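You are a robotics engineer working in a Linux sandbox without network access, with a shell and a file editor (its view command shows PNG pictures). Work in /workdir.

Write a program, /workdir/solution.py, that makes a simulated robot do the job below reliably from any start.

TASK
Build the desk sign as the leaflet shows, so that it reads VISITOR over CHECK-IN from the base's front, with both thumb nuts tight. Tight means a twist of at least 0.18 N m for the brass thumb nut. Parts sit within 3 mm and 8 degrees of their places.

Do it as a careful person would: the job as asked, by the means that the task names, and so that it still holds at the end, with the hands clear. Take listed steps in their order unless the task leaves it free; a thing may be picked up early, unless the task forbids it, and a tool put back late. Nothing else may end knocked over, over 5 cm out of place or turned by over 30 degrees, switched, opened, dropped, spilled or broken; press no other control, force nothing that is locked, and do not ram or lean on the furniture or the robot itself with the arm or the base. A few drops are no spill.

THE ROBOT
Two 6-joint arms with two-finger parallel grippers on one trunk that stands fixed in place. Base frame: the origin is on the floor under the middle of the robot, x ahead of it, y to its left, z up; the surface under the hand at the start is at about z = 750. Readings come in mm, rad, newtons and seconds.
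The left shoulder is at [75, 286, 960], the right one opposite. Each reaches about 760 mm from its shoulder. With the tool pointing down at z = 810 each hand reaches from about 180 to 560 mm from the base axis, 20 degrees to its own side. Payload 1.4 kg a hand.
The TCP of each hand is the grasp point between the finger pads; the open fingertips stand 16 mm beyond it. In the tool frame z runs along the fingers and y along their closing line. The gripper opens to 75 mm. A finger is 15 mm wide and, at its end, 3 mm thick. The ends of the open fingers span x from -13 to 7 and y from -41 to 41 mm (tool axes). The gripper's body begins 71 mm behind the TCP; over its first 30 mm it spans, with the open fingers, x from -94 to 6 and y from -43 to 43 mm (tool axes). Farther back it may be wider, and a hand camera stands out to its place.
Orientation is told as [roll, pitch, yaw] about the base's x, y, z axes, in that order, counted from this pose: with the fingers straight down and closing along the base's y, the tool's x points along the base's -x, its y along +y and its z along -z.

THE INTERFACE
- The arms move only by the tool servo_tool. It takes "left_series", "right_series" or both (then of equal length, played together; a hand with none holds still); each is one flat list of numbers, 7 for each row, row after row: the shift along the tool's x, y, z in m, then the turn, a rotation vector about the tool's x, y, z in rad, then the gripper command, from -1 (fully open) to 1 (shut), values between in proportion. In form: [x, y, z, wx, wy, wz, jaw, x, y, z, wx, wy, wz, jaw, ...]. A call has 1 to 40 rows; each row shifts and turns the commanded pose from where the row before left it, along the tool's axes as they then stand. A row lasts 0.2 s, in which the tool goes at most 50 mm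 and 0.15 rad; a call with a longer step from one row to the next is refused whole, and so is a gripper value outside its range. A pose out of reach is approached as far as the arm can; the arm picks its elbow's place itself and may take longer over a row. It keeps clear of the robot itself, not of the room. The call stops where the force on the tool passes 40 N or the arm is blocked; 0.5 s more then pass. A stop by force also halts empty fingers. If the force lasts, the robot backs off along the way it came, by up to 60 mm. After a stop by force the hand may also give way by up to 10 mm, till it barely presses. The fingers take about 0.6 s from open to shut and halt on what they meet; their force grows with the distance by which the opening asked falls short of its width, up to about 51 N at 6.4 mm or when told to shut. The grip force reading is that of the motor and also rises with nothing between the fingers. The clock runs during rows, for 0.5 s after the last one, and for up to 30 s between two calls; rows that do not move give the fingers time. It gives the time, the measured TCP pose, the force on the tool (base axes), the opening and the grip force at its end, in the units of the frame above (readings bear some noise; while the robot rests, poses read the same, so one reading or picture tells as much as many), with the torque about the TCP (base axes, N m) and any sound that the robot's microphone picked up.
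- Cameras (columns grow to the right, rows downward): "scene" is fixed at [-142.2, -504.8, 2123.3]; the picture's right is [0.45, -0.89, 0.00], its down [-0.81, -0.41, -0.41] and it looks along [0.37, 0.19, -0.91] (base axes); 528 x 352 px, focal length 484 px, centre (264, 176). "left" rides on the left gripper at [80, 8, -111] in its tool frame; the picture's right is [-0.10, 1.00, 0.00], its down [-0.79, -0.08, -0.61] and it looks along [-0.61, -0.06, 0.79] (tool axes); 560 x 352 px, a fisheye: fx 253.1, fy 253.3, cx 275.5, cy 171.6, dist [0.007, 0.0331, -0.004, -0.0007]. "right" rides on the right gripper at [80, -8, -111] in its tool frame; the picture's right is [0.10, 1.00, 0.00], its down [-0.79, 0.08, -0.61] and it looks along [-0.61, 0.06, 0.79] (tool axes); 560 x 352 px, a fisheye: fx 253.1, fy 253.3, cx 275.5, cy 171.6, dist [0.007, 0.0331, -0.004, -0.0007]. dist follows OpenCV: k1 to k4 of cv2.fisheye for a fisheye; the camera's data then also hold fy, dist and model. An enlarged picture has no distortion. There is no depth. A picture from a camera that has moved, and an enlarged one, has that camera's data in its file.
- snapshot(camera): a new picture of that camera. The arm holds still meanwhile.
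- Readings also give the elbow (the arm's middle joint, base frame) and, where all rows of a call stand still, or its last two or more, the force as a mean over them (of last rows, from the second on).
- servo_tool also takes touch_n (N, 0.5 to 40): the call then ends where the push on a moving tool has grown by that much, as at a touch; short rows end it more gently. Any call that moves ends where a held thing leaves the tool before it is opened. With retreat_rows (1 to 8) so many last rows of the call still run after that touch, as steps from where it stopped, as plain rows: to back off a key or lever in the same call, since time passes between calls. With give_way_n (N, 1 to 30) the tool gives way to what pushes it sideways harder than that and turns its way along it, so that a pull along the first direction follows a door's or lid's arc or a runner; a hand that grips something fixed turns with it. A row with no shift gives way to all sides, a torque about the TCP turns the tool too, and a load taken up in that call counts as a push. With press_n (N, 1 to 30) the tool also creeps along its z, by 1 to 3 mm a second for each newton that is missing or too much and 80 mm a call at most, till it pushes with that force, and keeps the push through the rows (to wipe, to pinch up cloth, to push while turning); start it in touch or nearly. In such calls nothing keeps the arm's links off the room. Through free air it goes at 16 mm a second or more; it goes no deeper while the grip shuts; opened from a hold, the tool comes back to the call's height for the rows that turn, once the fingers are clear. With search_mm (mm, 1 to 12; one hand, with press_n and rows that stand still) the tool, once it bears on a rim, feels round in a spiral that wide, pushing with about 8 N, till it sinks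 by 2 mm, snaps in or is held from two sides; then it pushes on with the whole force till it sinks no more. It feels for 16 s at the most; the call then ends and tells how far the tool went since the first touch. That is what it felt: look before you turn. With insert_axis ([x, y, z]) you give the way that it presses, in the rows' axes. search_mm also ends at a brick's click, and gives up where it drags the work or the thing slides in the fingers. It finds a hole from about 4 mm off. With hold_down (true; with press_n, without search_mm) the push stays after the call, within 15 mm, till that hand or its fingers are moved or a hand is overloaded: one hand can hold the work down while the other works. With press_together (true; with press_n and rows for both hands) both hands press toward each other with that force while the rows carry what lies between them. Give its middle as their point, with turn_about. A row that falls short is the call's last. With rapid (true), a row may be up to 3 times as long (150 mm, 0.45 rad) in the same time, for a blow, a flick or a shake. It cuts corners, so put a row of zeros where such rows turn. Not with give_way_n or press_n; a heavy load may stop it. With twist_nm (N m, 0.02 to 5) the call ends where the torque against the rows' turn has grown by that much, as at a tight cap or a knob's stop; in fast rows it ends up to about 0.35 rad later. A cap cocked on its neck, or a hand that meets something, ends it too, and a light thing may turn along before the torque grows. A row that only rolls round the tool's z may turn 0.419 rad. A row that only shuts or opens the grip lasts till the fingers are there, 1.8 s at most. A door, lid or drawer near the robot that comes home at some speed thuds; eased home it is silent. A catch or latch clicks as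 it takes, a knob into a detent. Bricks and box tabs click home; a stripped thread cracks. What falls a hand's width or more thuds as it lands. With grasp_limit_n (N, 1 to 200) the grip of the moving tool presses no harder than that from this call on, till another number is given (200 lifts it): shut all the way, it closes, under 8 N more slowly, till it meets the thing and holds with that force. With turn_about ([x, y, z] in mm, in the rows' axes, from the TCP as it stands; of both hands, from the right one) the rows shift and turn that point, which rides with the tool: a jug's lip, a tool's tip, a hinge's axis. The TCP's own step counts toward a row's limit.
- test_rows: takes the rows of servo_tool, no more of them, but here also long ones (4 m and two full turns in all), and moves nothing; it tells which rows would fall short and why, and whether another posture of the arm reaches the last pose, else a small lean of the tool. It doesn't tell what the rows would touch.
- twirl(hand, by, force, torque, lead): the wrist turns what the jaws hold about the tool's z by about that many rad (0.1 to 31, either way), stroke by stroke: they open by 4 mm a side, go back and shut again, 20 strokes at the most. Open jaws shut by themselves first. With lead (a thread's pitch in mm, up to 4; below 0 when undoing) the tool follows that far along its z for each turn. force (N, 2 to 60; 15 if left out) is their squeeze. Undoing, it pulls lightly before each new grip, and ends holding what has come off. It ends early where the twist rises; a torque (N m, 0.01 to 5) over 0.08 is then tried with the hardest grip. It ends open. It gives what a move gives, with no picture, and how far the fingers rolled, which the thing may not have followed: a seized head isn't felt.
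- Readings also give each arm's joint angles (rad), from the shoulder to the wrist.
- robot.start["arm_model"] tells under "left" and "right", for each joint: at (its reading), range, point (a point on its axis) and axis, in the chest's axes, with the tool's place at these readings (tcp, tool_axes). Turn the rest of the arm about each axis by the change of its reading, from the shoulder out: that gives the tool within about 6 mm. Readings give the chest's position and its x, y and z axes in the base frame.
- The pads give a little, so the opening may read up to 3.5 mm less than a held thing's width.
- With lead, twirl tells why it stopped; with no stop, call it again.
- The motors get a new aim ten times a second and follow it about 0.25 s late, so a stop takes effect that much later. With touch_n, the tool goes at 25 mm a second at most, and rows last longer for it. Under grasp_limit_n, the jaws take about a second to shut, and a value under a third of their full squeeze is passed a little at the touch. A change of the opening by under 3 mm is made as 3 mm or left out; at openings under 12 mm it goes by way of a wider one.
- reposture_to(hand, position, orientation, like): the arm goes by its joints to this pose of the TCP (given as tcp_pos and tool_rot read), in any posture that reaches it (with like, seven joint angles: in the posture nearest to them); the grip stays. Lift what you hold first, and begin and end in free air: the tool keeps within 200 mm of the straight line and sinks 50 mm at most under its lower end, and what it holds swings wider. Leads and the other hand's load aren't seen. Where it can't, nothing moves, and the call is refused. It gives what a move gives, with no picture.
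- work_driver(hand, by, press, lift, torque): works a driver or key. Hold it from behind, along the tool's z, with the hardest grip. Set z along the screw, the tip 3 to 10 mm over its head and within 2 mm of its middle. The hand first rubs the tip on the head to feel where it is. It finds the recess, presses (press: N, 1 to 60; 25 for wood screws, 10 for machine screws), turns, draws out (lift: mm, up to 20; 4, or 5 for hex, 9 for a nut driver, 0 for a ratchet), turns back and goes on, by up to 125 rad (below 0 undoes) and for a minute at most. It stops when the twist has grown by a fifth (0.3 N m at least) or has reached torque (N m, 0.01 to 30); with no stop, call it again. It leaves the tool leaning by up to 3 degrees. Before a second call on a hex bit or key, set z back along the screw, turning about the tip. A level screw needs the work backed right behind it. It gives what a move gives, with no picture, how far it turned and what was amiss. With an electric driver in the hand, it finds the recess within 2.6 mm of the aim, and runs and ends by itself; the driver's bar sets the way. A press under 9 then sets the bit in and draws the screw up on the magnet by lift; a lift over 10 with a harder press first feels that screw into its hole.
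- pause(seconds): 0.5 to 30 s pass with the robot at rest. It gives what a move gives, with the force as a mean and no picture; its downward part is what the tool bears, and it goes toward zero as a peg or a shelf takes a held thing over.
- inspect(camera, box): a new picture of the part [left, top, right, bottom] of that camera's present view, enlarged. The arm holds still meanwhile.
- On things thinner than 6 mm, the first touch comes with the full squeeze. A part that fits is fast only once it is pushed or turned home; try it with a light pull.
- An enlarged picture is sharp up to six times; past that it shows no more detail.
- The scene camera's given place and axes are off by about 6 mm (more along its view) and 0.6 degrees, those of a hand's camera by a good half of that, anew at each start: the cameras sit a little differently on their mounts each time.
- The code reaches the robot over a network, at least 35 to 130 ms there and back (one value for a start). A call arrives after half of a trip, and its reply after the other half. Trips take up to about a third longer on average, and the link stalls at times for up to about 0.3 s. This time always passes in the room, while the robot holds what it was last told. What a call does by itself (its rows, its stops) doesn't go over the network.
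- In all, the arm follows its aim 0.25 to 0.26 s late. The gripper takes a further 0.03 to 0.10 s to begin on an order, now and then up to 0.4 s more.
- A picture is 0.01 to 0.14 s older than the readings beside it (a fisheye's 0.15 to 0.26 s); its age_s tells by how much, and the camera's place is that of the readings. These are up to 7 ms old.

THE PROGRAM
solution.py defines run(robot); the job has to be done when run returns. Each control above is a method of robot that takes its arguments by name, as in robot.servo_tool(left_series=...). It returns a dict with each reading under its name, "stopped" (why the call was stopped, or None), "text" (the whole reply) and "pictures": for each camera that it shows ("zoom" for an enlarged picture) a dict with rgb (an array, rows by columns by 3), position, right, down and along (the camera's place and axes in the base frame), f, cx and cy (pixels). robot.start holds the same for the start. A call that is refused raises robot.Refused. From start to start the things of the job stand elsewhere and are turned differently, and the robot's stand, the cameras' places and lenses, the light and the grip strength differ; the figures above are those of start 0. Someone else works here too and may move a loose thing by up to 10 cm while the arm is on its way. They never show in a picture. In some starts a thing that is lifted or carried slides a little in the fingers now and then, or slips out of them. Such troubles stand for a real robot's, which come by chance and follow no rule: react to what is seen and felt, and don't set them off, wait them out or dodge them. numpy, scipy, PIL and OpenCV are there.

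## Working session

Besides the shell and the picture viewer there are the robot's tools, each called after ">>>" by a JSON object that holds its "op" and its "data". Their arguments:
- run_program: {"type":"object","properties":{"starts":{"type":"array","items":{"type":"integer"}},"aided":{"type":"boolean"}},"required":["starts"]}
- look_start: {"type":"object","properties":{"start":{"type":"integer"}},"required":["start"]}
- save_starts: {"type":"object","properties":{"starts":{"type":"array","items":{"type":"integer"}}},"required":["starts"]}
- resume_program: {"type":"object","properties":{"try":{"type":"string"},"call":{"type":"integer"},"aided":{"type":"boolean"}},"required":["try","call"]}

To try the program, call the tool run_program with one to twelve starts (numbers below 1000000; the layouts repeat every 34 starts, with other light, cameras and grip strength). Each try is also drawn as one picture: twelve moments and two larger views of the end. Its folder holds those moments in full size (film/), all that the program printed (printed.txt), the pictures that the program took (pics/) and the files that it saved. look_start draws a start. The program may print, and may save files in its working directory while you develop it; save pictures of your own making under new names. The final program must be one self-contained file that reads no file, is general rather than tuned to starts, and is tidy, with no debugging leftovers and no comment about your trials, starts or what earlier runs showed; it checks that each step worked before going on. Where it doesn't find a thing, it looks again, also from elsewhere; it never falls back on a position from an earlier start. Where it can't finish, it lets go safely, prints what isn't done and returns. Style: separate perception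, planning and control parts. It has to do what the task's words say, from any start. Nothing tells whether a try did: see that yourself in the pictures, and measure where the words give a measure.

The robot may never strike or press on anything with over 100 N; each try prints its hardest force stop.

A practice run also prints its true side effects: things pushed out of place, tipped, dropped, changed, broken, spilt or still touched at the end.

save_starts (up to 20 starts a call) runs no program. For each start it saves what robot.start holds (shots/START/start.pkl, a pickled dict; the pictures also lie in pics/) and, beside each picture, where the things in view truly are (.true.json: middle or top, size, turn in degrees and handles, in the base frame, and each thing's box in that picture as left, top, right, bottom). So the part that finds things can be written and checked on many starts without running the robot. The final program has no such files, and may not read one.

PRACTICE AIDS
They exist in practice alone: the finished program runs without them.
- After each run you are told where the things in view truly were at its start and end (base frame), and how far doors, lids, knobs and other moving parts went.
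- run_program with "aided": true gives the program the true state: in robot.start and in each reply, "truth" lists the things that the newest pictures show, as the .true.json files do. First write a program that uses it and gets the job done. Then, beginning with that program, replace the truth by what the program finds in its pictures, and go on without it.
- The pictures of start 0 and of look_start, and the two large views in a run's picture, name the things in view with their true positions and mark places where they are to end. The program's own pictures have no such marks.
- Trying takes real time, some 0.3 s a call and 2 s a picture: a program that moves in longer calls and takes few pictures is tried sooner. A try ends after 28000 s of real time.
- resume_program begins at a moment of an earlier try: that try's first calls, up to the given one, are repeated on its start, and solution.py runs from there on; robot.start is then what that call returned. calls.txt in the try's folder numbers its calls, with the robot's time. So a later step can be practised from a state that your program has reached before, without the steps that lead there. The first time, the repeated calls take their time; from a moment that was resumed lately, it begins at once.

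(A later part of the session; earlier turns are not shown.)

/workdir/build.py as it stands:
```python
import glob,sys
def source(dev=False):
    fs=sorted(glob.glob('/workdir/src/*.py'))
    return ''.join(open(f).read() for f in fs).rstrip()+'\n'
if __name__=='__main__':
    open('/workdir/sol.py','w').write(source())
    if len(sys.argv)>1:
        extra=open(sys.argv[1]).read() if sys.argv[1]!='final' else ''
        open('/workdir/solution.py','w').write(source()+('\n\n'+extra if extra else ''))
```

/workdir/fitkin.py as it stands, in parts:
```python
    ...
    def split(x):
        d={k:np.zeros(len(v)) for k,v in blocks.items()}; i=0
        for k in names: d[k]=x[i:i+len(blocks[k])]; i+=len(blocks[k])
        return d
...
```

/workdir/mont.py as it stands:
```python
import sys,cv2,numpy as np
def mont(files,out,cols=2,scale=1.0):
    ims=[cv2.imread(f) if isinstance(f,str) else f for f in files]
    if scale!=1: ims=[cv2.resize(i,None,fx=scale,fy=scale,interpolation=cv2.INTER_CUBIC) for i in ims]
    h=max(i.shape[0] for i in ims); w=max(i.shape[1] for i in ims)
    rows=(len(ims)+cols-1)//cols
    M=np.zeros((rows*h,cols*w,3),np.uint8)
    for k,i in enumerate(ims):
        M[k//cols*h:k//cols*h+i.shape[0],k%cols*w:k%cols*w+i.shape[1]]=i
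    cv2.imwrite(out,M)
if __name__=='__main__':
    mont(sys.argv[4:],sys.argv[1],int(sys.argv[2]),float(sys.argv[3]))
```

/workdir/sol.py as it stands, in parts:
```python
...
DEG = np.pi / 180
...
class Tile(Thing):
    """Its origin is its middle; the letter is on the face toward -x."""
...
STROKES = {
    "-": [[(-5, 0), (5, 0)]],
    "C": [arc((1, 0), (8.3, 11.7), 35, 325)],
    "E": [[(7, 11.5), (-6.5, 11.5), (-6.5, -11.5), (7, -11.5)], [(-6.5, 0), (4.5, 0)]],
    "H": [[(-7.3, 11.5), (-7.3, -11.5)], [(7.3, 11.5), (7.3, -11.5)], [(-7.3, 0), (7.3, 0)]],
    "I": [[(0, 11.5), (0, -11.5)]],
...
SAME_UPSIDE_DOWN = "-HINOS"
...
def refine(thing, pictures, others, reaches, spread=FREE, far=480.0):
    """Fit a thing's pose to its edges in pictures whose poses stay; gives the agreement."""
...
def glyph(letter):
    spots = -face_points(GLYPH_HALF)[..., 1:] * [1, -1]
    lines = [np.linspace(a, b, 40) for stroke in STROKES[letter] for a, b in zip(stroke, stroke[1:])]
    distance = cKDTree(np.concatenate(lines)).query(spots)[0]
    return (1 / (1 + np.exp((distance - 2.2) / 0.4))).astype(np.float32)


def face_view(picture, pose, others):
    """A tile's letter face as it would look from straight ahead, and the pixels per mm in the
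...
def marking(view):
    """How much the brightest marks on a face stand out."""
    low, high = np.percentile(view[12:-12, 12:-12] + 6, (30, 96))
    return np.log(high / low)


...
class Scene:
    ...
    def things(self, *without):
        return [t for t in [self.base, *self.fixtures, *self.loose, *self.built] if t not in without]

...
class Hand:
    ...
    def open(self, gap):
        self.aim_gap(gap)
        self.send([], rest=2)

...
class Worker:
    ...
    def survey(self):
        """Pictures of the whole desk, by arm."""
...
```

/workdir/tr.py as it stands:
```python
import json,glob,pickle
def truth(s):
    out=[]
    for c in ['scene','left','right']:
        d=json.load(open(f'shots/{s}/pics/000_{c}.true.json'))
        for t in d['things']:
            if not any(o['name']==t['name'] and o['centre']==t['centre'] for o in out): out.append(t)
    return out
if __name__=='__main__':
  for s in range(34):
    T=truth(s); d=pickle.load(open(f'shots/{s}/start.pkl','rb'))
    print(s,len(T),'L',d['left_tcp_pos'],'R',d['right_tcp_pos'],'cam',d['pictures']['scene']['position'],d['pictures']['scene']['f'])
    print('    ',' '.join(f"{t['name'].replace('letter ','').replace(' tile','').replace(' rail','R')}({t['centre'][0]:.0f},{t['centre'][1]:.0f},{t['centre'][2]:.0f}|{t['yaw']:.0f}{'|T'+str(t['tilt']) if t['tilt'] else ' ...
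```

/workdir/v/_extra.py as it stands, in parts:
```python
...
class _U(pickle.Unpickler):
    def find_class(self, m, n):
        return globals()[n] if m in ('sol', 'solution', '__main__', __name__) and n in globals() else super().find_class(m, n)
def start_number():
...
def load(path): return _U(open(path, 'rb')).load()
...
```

>>> {"op": "run_program", "data": {"starts": [1,17]}}

```text
start 1: the program ran to its end; ended at 272 s after 125 calls; force stops 0; side effects: none; picture: runs/022_start1/film.png
truly, at the start (base frame, mm): slotted rail middle [566.0, -200.0, 771.0], turned -90.0 degrees; top rail middle [504.0, -200.0, 769.0], turned -90.0 degrees; letter c tile middle [317.0, 134.0, 774.0], turned 112.0 degrees; letter h tile middle [449.0, -500.0, 779.0], turned -90.0 degrees; letter e tile middle [592.0, 69.0, 774.0], turned -85.0 degrees; letter c tile middle [289.0, -284.0, 774.0], turned -141.0 degrees; letter k tile middle [661.0, -454.0, 774.0], turned -179.0 degrees; dash tile middle [276.0, 36.0, 774.0], turned 118.0 degrees; letter i tile middle [450.0, 100.0, 779.0], turned -90.0 degrees; letter n tile middle [278.0, -498.0, 774.0], turned -106.0 degrees; letter v tile middle [401.0, 201.0, 764.0], turned 180.0 degrees; letter i tile middle [524.0, -552.0, 779.0], turned -90.0 degrees; letter s tile middle [525.0, 152.0, 779.0], turned -90.0 degrees; letter i tile middle [273.0, -642.0, 774.0], turned -148.0 degrees; letter t tile middle [363.0, 254.0, 774.0], turned -98.0 degrees; letter o tile middle [606.0, -459.0, 774.0], turned 64.0 degrees
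truly, at the end (base frame, mm): slotted rail middle [566.0, -200.0, 771.0], turned -90.0 degrees; top rail middle [504.0, -200.0, 769.0], turned -90.0 degrees; letter c tile middle [317.0, 134.0, 774.0], turned 112.0 degrees; letter h tile middle [449.0, -500.0, 779.0], turned -90.0 degrees; letter e tile middle [592.0, 69.0, 774.0], turned -85.0 degrees; letter c tile middle [289.0, -284.0, 774.0], turned -141.0 degrees; letter k tile middle [661.0, -454.0, 774.0], turned -179.0 degrees; dash tile middle [276.0, 36.0, 774.0], turned 118.0 degrees; letter i tile middle [450.0, 100.0, 779.0], turned -90.0 degrees; letter n tile middle [278.0, -498.0, 774.0], turned -106.0 degrees; letter v tile middle [401.0, 201.0, 764.0], turned 180.0 degrees; letter i tile middle [524.0, -552.0, 779.0], turned -90.0 degrees; letter s tile middle [525.0, 152.0, 779.0], turned -90.0 degrees; letter i tile middle [273.0, -642.0, 774.0], turned -148.0 degrees; letter t tile middle [363.0, 254.0, 774.0], turned -98.0 degrees; letter o tile middle [606.0, -459.0, 774.0], turned 64.0 degrees
t 64 131 262 -??????CCEIKNTV 2 2

start 17: the program ran to its end; ended at 258 s after 117 calls; force stops 0; side effects: none; picture: runs/022_start17/film.png
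truly, at the start (base frame, mm): slotted rail middle [516.0, -155.0, 771.0], turned -90.0 degrees; top rail middle [454.0, -155.0, 769.0], turned -90.0 degrees; letter c tile middle [342.0, 279.0, 774.0], turned 128.0 degrees; letter h tile middle [396.0, -459.0, 779.0], turned -92.0 degrees; letter e tile middle [616.0, 206.0, 774.0], turned -140.0 degrees; letter c tile middle [358.0, -629.0, 774.0], turned 0.0 degrees; letter k tile middle [528.0, -366.0, 774.0], turned -92.0 degrees; dash tile middle [327.0, 327.0, 774.0], turned 125.0 degrees; letter i tile middle [400.0, 150.0, 779.0], turned -90.0 degrees; letter n tile middle [254.0, -611.0, 774.0], turned 69.0 degrees; letter v tile middle [210.0, -71.0, 774.0], turned 105.0 degrees; letter i tile middle [470.0, -513.0, 779.0], turned -92.0 degrees; letter s tile middle [475.0, 202.0, 779.0], turned -90.0 degrees; letter i tile middle [216.0, -548.0, 774.0], turned -149.0 degrees; letter t tile middle [400.0, 98.0, 779.0], turned -90.0 degrees; letter o tile middle [564.0, -498.0, 774.0], turned 7.0 degrees
truly, at the end (base frame, mm): slotted rail middle [516.0, -155.0, 771.0], turned -90.0 degrees; top rail middle [454.0, -155.0, 769.0], turned -90.0 degrees; letter c tile middle [342.0, 279.0, 774.0], turned 128.0 degrees; letter h tile middle [396.0, -459.0, 779.0], turned -92.0 degrees; letter e tile middle [616.0, 206.0, 774.0], turned -140.0 degrees; letter c tile middle [358.0, -629.0, 774.0], turned 0.0 degrees; letter k tile middle [528.0, -366.0, 774.0], turned -92.0 degrees; dash tile middle [327.0, 327.0, 774.0], turned 125.0 degrees; letter i tile middle [400.0, 150.0, 779.0], turned -90.0 degrees; letter n tile middle [254.0, -611.0, 774.0], turned 69.0 degrees; letter v tile middle [210.0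, -71.0, 774.0], turned 105.0 degrees; letter i tile middle [470.0, -513.0, 779.0], turned -92.0 degrees; letter s tile middle [475.0, 202.0, 779.0], turned -90.0 degrees; letter i tile middle [216.0, -548.0, 774.0], turned -149.0 degrees; letter t tile middle [400.0, 98.0, 779.0], turned -90.0 degrees; letter o tile middle [564.0, -498.0, 774.0], turned 7.0 degrees
t 64 137 248 -??????CEIIKNRV 2 2
```

```bash
cd /workdir; cat runs/022_start1/log.txt | cut -c1-170; cat > rd.py <<'E'
from off import *
import glob
import sol as S
class U(pickle.Unpickler):
    def find_class(s,m,n): return getattr(sol,n) if hasattr(sol,n) and m in('sol','__main__','solution') else super().find_class(m,n)
    def persistent_load(s,n): return getattr(sol,n)
def sload(s):
    return U(open(sorted(glob.glob(f'runs/*_start{s}/survey.pkl'))[-1],'rb')).load()
def tletter(s,place):
    T=[t for t in truth(s%34) if 'tile' in t['name']]; t=min(T,key=lambda t:np.linalg.norm(place-t['centre']))
    if np.linalg.norm(place-t['centre'])>18: return None,None
    return ('-' if 'dash' in t['name'] else t['name'].split()[1].upper()),t
if __name__=='__main__':
    ims=[]
    for s in map(int,sys.argv[1:]):
        D=sload(s); sc=D['scene']
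        for t,pose,p in D['reads']:
            seen=Tile(pose); f=refine(seen,[p],sc.things(t),(4,2),np.r_[[1*DEG]*3,2.,2.,1.]); v,d=face_view(p,seen.pose,sc.things(t))
            im=np.zeros((200,130,3),'u1')
            if v is not None:
                sco=sorted((cv2.matchTemplate(np.rot90(v,2*tu).copy(),glyph(l),cv2.TM_CCOEFF_NORMED).max(),l,tu) for l in STROKES for tu in range(1+(l not in SAME_UPSIDE_DOWN)))
                w=cv2.resize(np.clip(v*220/np.percentile(v,99),0,255).astype('u1'),None,fx=2,fy=2); im[:w.shape[0],:w.shape[1]]=w[...,None]
                cv2.putText(im,f'{sco[-1][1]}{sco[-1][0]:.2f} {sco[-2][1]}{sco[-2][0]:.2f}',(0,170),0,.45,(0,255,255)); cv2.putText(im,f'{tletter(s,t.place)[0]} d{d:.1f} m{marking(v):.2f}',(0,190),0,.45,(0,255,255))
            else: cv2.putText(im,f'{tletter(s,t.place)[0]} none',(0,190),0,.45,(0,255,255))
            ims.append(im)
    mont(ims,'v/a.png',11)
E
python rd.py 1 17
```

```text
    0.0 #0  survey
   64.3 #46 scene Base [ 414.6 -204.3  750. ] z[ 0. -0.  1.] yaw-0
   Tray [ 458. -506.  750.] z[0. 0. 1.] yaw0
   Tray [458.  98. 750.] z[0. 0. 1.] yaw0
   Leaflet [ 654.  -192.6  750. ] z[-0.  0.  1.] yaw-6
   Stand [ 8.2 -2.3 -0. ] z[-0.  0.  1.] yaw0
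   Cradle [ 540.5 -204.5  750. ] z[0. 0. 1.] yaw-0
   Cradle [ 540.7 -204.4  750. ] z[0. 0. 1.] yaw-0
   Rail [ 509.5 -204.4  763.6] z[0. 0. 1.] yaw-0
   Rail [ 571.7 -204.5  763.8] z[-0. -0.  1.] yaw-0
   Tile [ 293.5 -288.8  774. ] z[-0.  0.  1.] yaw-51
   Tile [406.9 198.7 763.2] z[-0.93 -0.01 -0.36] yaw89
   Tile [ 611.1 -463.5  774. ] z[-0. -0.  1.] yaw153
   Tile [455.8  96.7 778.3] z[-0.  0.  1.] yaw-1
   Tile [ 530.  -557.7  778.3] z[-0. -0.  1.] yaw1
   Tile [599.1  65.7 774. ] z[0. 0. 1.] yaw5
   Tile [671.8 104.4 774. ] z[-0. -0.  1.] yaw123
   Tile [279.8  32.4 774. ] z[-0. -0.  1.] yaw-153
   Tile [ 282.  -502.5  774. ] z[0. 0. 1.] yaw-16
   Tile [321.  131.1 774. ] z[-0. -0.  1.] yaw-159
   Tile [ 277.  -648.9  774. ] z[-0.  0.  1.] yaw-57
   Tile [368.8 251.9 774. ] z[0. 0. 1.] yaw-8
   Tile [531.6 149.1 778.4] z[-0.  0.  1.] yaw-1
   Tile [ 677.2 -468.9  760. ] z[-0.03 -0.19  0.98] yaw-96
   Tile [ 454.4 -505.2  778.3] z[-0. -0.  1.] yaw-0
   Nut [ 408.3 -457.   770.6] z[-0.  0.  1.] yaw-7
   Nut [368.4  -2.6 761. ] z[0. 0. 1.] yaw-14
   97.4 #48   read Tile@[ 293 -289  774] ('C', False)
   97.4 #49   read Tile@[599  66 774] ('E', False)
   97.4 #50   read Tile@[ 282 -503  774] ('N', False)
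  104.8 #52   read Tile@[407 199 763] ('V', True)
  104.8 #53   read Tile@[321 131 774] ('C', False)
  116.0 #56   read Tile@[ 277 -649  774] ('I', False)
  116.0 #57   read Tile@[ 677 -469  760] ('K', False)
  122.1 #59   read Tile@[369 252 774] ('T', False)
  127.2 #61   read Tile@[280  32 774] ('-', False)
  131.2 #63   read Tile@[672 104 774] (None, False)
  143.7 #69 TROUBLE a tile can't be made out TileV@[407 199 763] < study run <module> _run_code _run_module_as_main
  152.6 #73 TROUBLE a tile can't be made out Tile@[ 611 -464  774] < study run <module> _run_code _run_module_as_main
  166.5 #79 TROUBLE a tile can't be made out Tile@[456  97 778] < study run <module> _run_code _run_module_as_main
  180.1 #85   study Tile@[ 529 -554  781] [ 530.  -557.7  778.3] z[-0. -0.  1.] yaw1 -> [ 529.  -554.1  780.7] z[-0. -0.  1.] yaw1 fit 0.21
  202.3 #92 TROUBLE a tile can't be made out Tile@[672 104 774] < study run <module> _run_code _run_module_as_main
  211.0 #98 TROUBLE a tile can't be made out Tile@[532 149 778] < study run <module> _run_code _run_module_as_main
  223.4 #103 TROUBLE a tile can't be made out TileK@[ 677 -469  760] < study run <module> _run_code _run_module_as_main
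  231.8 #109   study Tile@[ 452 -503  781] [ 454.4 -505.2  778.3] z[-0. -0.  1.] yaw-0 -> [ 452.4 -503.   780.9] z[ 0. -0.  1.] yaw-1 fit 0.85
  241.3 #115 TROUBLE a thumb nut can't be made out Nut@[ 408 -457  771] < study run <module> _run_code _run_module_as_main
  261.6 #122   study Nut@[367  -4 761] [368.4  -2.6 761. ] z[0. 0. 1.] yaw-14 -> [366.8  -4.4 761.3] z[0. 0. 1.] yaw-14 fit 0.51
```

View /workdir/v/a.png

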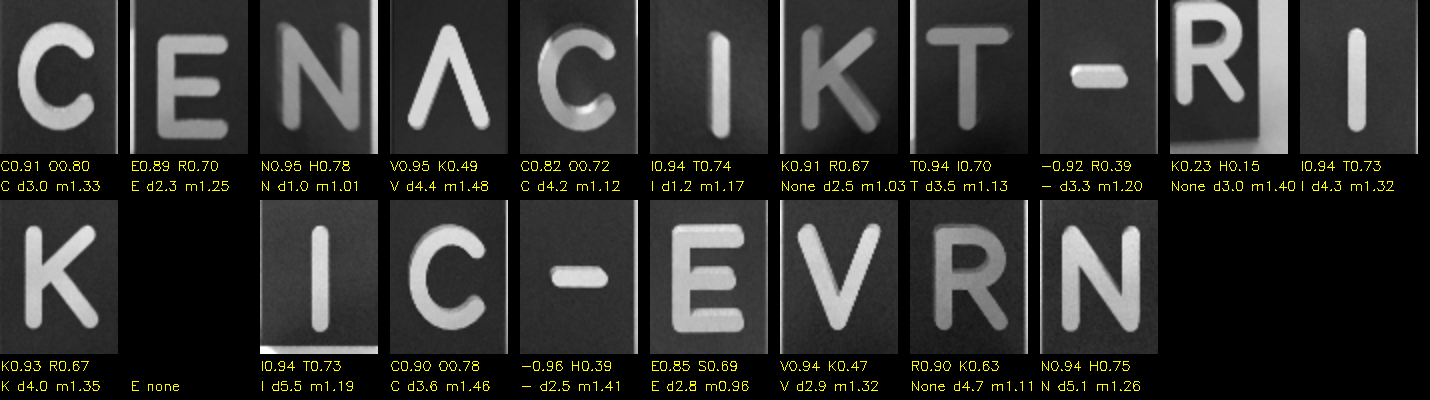

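```bash
cd /workdir; ls; wc -l src/*.py; cat mk.sh; cat e6.py; cat devlog.py; cat rd.py
```

```text
__pycache__
build.py
cal
campose.py
dev.py
devlog.py
devx.py
e1.py
e2.py
e3.py
e4.py
e5.py
e6.py
fing.py
fitkin.py
geo.py
k5.pkl
meas.py
mk.sh
mont.py
o.py
o2.py
o3.py
off.py
pics
pl.py
pl2.py
pl3.py
rd.py
runs
shots
sol.py
solution.py
src
src_old1
src_old2
start0
sv.py
t1.py
t2.py
tcal.py
tr.py
v
views.py
xl.py
    26 src/00_head.py
   121 src/10_geometry.py
   119 src/20_arm.py
   319 src/30_shapes.py
   203 src/40_picture.py
   155 src/45_adjust.py
   321 src/50_find.py
    67 src/55_letters.py
   137 src/60_scene.py
   225 src/70_plan.py
   370 src/75_grasps.py
   227 src/80_hand.py
   262 src/85_skills.py
   206 src/90_worker.py
   188 src/95_job.py
  2946 total
#!/bin/bash
cd /workdir; cat devx.py devlog.py $1 > v/_extra.py; python build.py v/_extra.py; python -c "import ast;ast.parse(open('solution.py').read())"
def run(robot):
    job = begin(robot); shots = []
    wrap(Hand, 'look', None, lambda r, c, h: shots.append(('look', r)))
    wrap(Hand, 'zoom', None, lambda r, c, h, *a: shots.append(('zoom', r)))
    out = {}
    try:
        job.get_bearings(); out['n_survey'] = len(shots); out['before'] = [(t, t.pose) for t in job.scene.loose]; t0 = PX[0].t
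        out['reads'] = []
        wrap(globals(), 'read_face', lambda t, p, o: out['reads'].append((t, t.pose, p)))
        job.read_letters(job.scene.all_loose(Tile)); t1 = PX[0].t
        out['studies'] = []
        for t in job.scene.loose:
            if isinstance(t, Nut) or (isinstance(t, Tile) and (t.letter is None or abs(t.pose[2, 2]) < .99)):
                n, pose = len(shots), t.pose
                try: job.study(t)
                except Trouble: pass
                out['studies'].append((t, pose, [s[1] for s in shots[n:]]))
        print(f"t {t0:.0f} {t1:.0f} {PX[0].t:.0f}", ''.join(sorted(t.letter or '?' for t in job.scene.all_loose(Tile))), len(job.scene.all_loose(Nut)), len(job.scene.all_loose(Rail)))
        job.leave()
    except Exception:
        log(traceback.format_exc()); print(traceback.format_exc()[-600:])
    for _, p in shots: p.masks = {}
    out.update(scene=job.scene, arms={k: h.arm for k, h in job.hands.items()}, survey=[p for _, p in shots[:out.get('n_survey', 99)]])
    dump(out, 'survey.pkl')
# ---- dev logging (appended after devx)
import traceback, json, zlib
LOG = []
class Proxy:
    def __init__(s, robot, calls=0):
        s._r, s.calls, s.t, s.start, s.Refused = robot, calls, robot.start['t'], robot.start, robot.Refused
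    def __getattr__(s, n):
        f = getattr(s._r, n)
        def g(**k):
            s.calls += 1
            r = f(**k); s.t = r.get('t', s.t) or s.t
            if r.get('stopped') or re.search('thud|click|crack|sound|hear', r['text']): log('  REPLY', r['text'][:300].replace('\n', ' | '))
            return r
        return g
PX = [None]
_lf = [None]
def log(*a):
    if _lf[0] is None: _lf[0] = open('log.txt', 'w', buffering=1)
    print(f'{PX[0].t:7.1f} #{PX[0].calls}', *a, file=_lf[0])
def nm(t): return f"{type(t).__name__}{getattr(t,'letter','') or ''}@{t.place.round().astype(int)}"
def pz(p): return f"{p[:3,3].round(1)} z{p[2,:3].round(2)} yaw{heading(p[:3,0] if abs(p[2,0])<.8 else p[:3,2])/DEG:.0f}"
def gs(g): return f"w{g.width:.0f} z{np.round(g.tool[:3,2],2)} tip{transform(g.tool,(0,0,16)).round()} c{g.cost:.1f}" + (' SKEW' if g.entry is not g.tool else '')
def wrap(owner, name, before=None, after=None):
    f = owner[name] if isinstance(owner, dict) else getattr(owner, name)
    def g(*a, **k):
        c = before(*a, **k) if before else None
        r = f(*a, **k)
        if after: after(r, c, *a, **k)
        return r
    g.__name__ = name
    owner.__setitem__(name, g) if isinstance(owner, dict) else setattr(owner, name, g)
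def dbg(p, things, tag):
    k = 2 if p.distortion is not None else 1
    im = cv2.resize((255 * (p.rgb[..., ::-1] / 255.)**.75).astype('u1'), None, fx=k, fy=k, interpolation=cv2.INTER_CUBIC)
    for t in things:
        e = t.outline(transform(inverse(t.pose), p.eye))
        for uv in p.project(transform(t.pose, e.points)):
            if np.abs(uv).max() < 2000: cv2.circle(im, tuple(int(round(v * 16)) for v in (uv + .5) * k - .5), 12, (0, 255, 0), -1, cv2.LINE_AA, 4)
    cv2.putText(im, f'#{PX[0].calls} {tag}', (5, 15), 0, .5, (0, 255, 255))
    cv2.imwrite(f'd{PX[0].calls:04d}_{tag.split()[0]}.jpg', im)
_ti = Trouble.__init__
def _tinit(s, m, thing=None):
    _ti(s, m, thing); log('TROUBLE', m, thing and nm(thing), '<', ' '.join(f.name for f in traceback.extract_stack()[-9:-1][::-1] if f.name != 'g'))
Trouble.__init__ = _tinit
FIT = [0]
wrap(globals(), 'refine', None, lambda r, c, *a, **k: FIT.__setitem__(0, r))
def _conf(self, thing, picture):
    before = thing.pose
    try: _conf0(self, thing, picture)
    finally:
        d = deg6(difference(before, thing.pose)); log(f'  confirm {nm(thing)} fit {FIT[0]:.2f}', d.round(1))
        if FIT[0] < .7 or np.abs(d).max() > 3: dbg(picture, [thing], 'confirm')
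_conf0 = Scene.confirm; Scene.confirm = _conf
def _fih(thing, grip, picture):
    try:
        r = _fih0(thing, grip, picture); fit = agreement([picture.sight(thing, 1)]); d = deg6(difference(grip, r))
        log(f'  in hand fit {fit:.2f} (tool axes)', d.round(1))
        if fit < .7 or np.abs(d).max() > 3: dbg(picture, [thing], 'hand')
        return r
    except Trouble:
        dbg(picture, [thing], 'hand'); raise
_fih0 = find_in_hand; find_in_hand = _fih
def _seen(r, c, self, thing, picture, *w): log(f'  as_seen fit {FIT[0]:.2f}', deg6(difference(thing.pose, r.pose)).round(1)[2:])
wrap(Scene, 'as_seen', None, _seen)
def _rise(r, c, self, thing, point, host, picture):
    log(f'  rise {nm(thing)} {r:.1f} fit {FIT[0]:.2f}')
    if abs(r) > 1.5 or FIT[0] < .6 or not isinstance(thing, Tile): dbg(picture, [thing, host], 'rise')
wrap(Scene, 'rise', None, _rise)
wrap(globals(), 'read_face', None, lambda r, c, tile, picture, others: log('  read', nm(tile), r))
wrap(Worker, 'study', lambda s, t: t.pose, lambda r, c, s, t: log('  study', nm(t), pz(c), '->', pz(t.pose), f'fit {FIT[0]:.2f}'))
wrap(Worker, 'pick', lambda s, h, t, g: log(' pick', h.side, nm(t), pz(t.pose), gs(g)), lambda r, c, s, h, t, g: log(f'  held gap {h.gap}'))
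wrap(Worker, 'set_down', None, lambda r, c, s, h, p, st=None: log(' set down', nm(p.thing), pz(p.thing.pose)))
wrap(Worker, 'search', lambda s, k, p=None: log(' search', k.__name__, p), lambda r, c, s, *a: log(' now', [nm(t) for t in s.scene.loose]))
wrap(Worker, 'survey', lambda s: log(' survey'))
wrap(Worker, 'get_bearings', None, lambda r, c, s: log('scene', '\n   '.join(f'{type(t).__name__} {pz(t.pose)}' for t in s.scene.things())))
wrap(Seating, 'push', None, lambda r, c, s, *a, **k: log('  seat', a[-1][1], s.felt().round(1)))
wrap(Seating, 'touch_down', None, lambda r, c, s: log('  touched', s.felt().round(1), 'side', s.slot.side))
wrap(Mounting, 'push', None, lambda r, c, s, *a, **k: log('  mount', s.felt().round(1), 'gap', s.hand.gap))
wrap(Threading, 'push', None, lambda r, c, s, *a: log('  thread', s.felt().round(1), 'gap', s.hand.gap, 'M', s.hand.twist, len(a[1])))
wrap(Screwing, 'turn', None, lambda r, c, s, y: log(f'  turn {s.yaw/DEG:.1f} (aim {y[-1]/DEG:.1f}) M {s.hand.twist} gap {s.hand.gap} at', (s.hand.tool[:3, 3] - s.tip).round(1)))
wrap(Screwing, 'tighten', lambda s: log(' tighten', np.round(s.friction, 2)), lambda r, c, s: log(' tight', r))
def save(job, path):
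    robots = [h.__dict__.pop('robot') for h in job.hands.values()]
    readings = [h.reading for h in job.hands.values()]
    for h in job.hands.values(): h.reading = {k: v for k, v in h.reading.items() if k != 'pictures'}; h.lens.masks = {}
    steps = job.__dict__.pop('steps')
    rgbs = [h.lens.rgb for h in job.hands.values()]
    for h in job.hands.values(): h.lens.rgb = np.zeros_like(h.lens.rgb)
    import io; b = io.BytesIO(); _P(b).dump(job); open(path, 'wb').write(zlib.compress(b.getvalue(), 1))
    job.steps = steps
    for h, r, d, rgb in zip(job.hands.values(), robots, readings, rgbs): h.robot, h.reading, h.lens.rgb = r, d, rgb
def restore(path, robot):
    import io; job = _U(io.BytesIO(zlib.decompress(open(path, 'rb').read()))).load()
    for h in job.hands.values(): h.robot = robot
    keep = dict(job.__dict__); wi = Worker.__init__; Worker.__init__ = lambda s, r: None
    Job.__init__(job, robot); Worker.__init__ = wi; job.__dict__.update(keep)
    return job
def _step(name):
    def before(s, *a):
        log('STEP', name, *a); save(s, f'job{PX[0].calls:04d}.pkl')
    wrap(Job, name, before)
for _name in ('put_tile', 'check_row', 'put_rail', 'start_nut', 'tighten_nut', 'recover'): _step(_name)
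def begin(robot, resume=None):
    PX[0] = Proxy(robot, int(re.search(r'job(\d+)', resume).group(1)) if resume else 0)
    return restore(resume, PX[0]) if resume else Job(PX[0])
from off import *
import glob
import sol as S
class U(pickle.Unpickler):
    def find_class(s,m,n): return getattr(sol,n) if hasattr(sol,n) and m in('sol','__main__','solution') else super().find_class(m,n)
    def persistent_load(s,n): return getattr(sol,n)
def sload(s):
    return U(open(sorted(glob.glob(f'runs/*_start{s}/survey.pkl'))[-1],'rb')).load()
def tletter(s,place):
    T=[t for t in truth(s%34) if 'tile' in t['name']]; t=min(T,key=lambda t:np.linalg.norm(place-t['centre']))
    if np.linalg.norm(place-t['centre'])>18: return None,None
    return ('-' if 'dash' in t['name'] else t['name'].split()[1].upper()),t
if __name__=='__main__':
    ims=[]
    for s in map(int,sys.argv[1:]):
        D=sload(s); sc=D['scene']
        for t,pose,p in D['reads']:
            seen=Tile(pose); f=refine(seen,[p],sc.things(t),(4,2),np.r_[[1*DEG]*3,2.,2.,1.]); v,d=face_view(p,seen.pose,sc.things(t))
            im=np.zeros((200,130,3),'u1')
            if v is not None:
                sco=sorted((cv2.matchTemplate(np.rot90(v,2*tu).copy(),glyph(l),cv2.TM_CCOEFF_NORMED).max(),l,tu) for l in STROKES for tu in range(1+(l not in SAME_UPSIDE_DOWN)))
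                w=cv2.resize(np.clip(v*220/np.percentile(v,99),0,255).astype('u1'),None,fx=2,fy=2); im[:w.shape[0],:w.shape[1]]=w[...,None]
                cv2.putText(im,f'{sco[-1][1]}{sco[-1][0]:.2f} {sco[-2][1]}{sco[-2][0]:.2f}',(0,170),0,.45,(0,255,255)); cv2.putText(im,f'{tletter(s,t.place)[0]} d{d:.1f} m{marking(v):.2f}',(0,190),0,.45,(0,255,255))
            else: cv2.putText(im,f'{tletter(s,t.place)[0]} none',(0,190),0,.45,(0,255,255))
            ims.append(im)
    mont(ims,'v/a.png',11)
```

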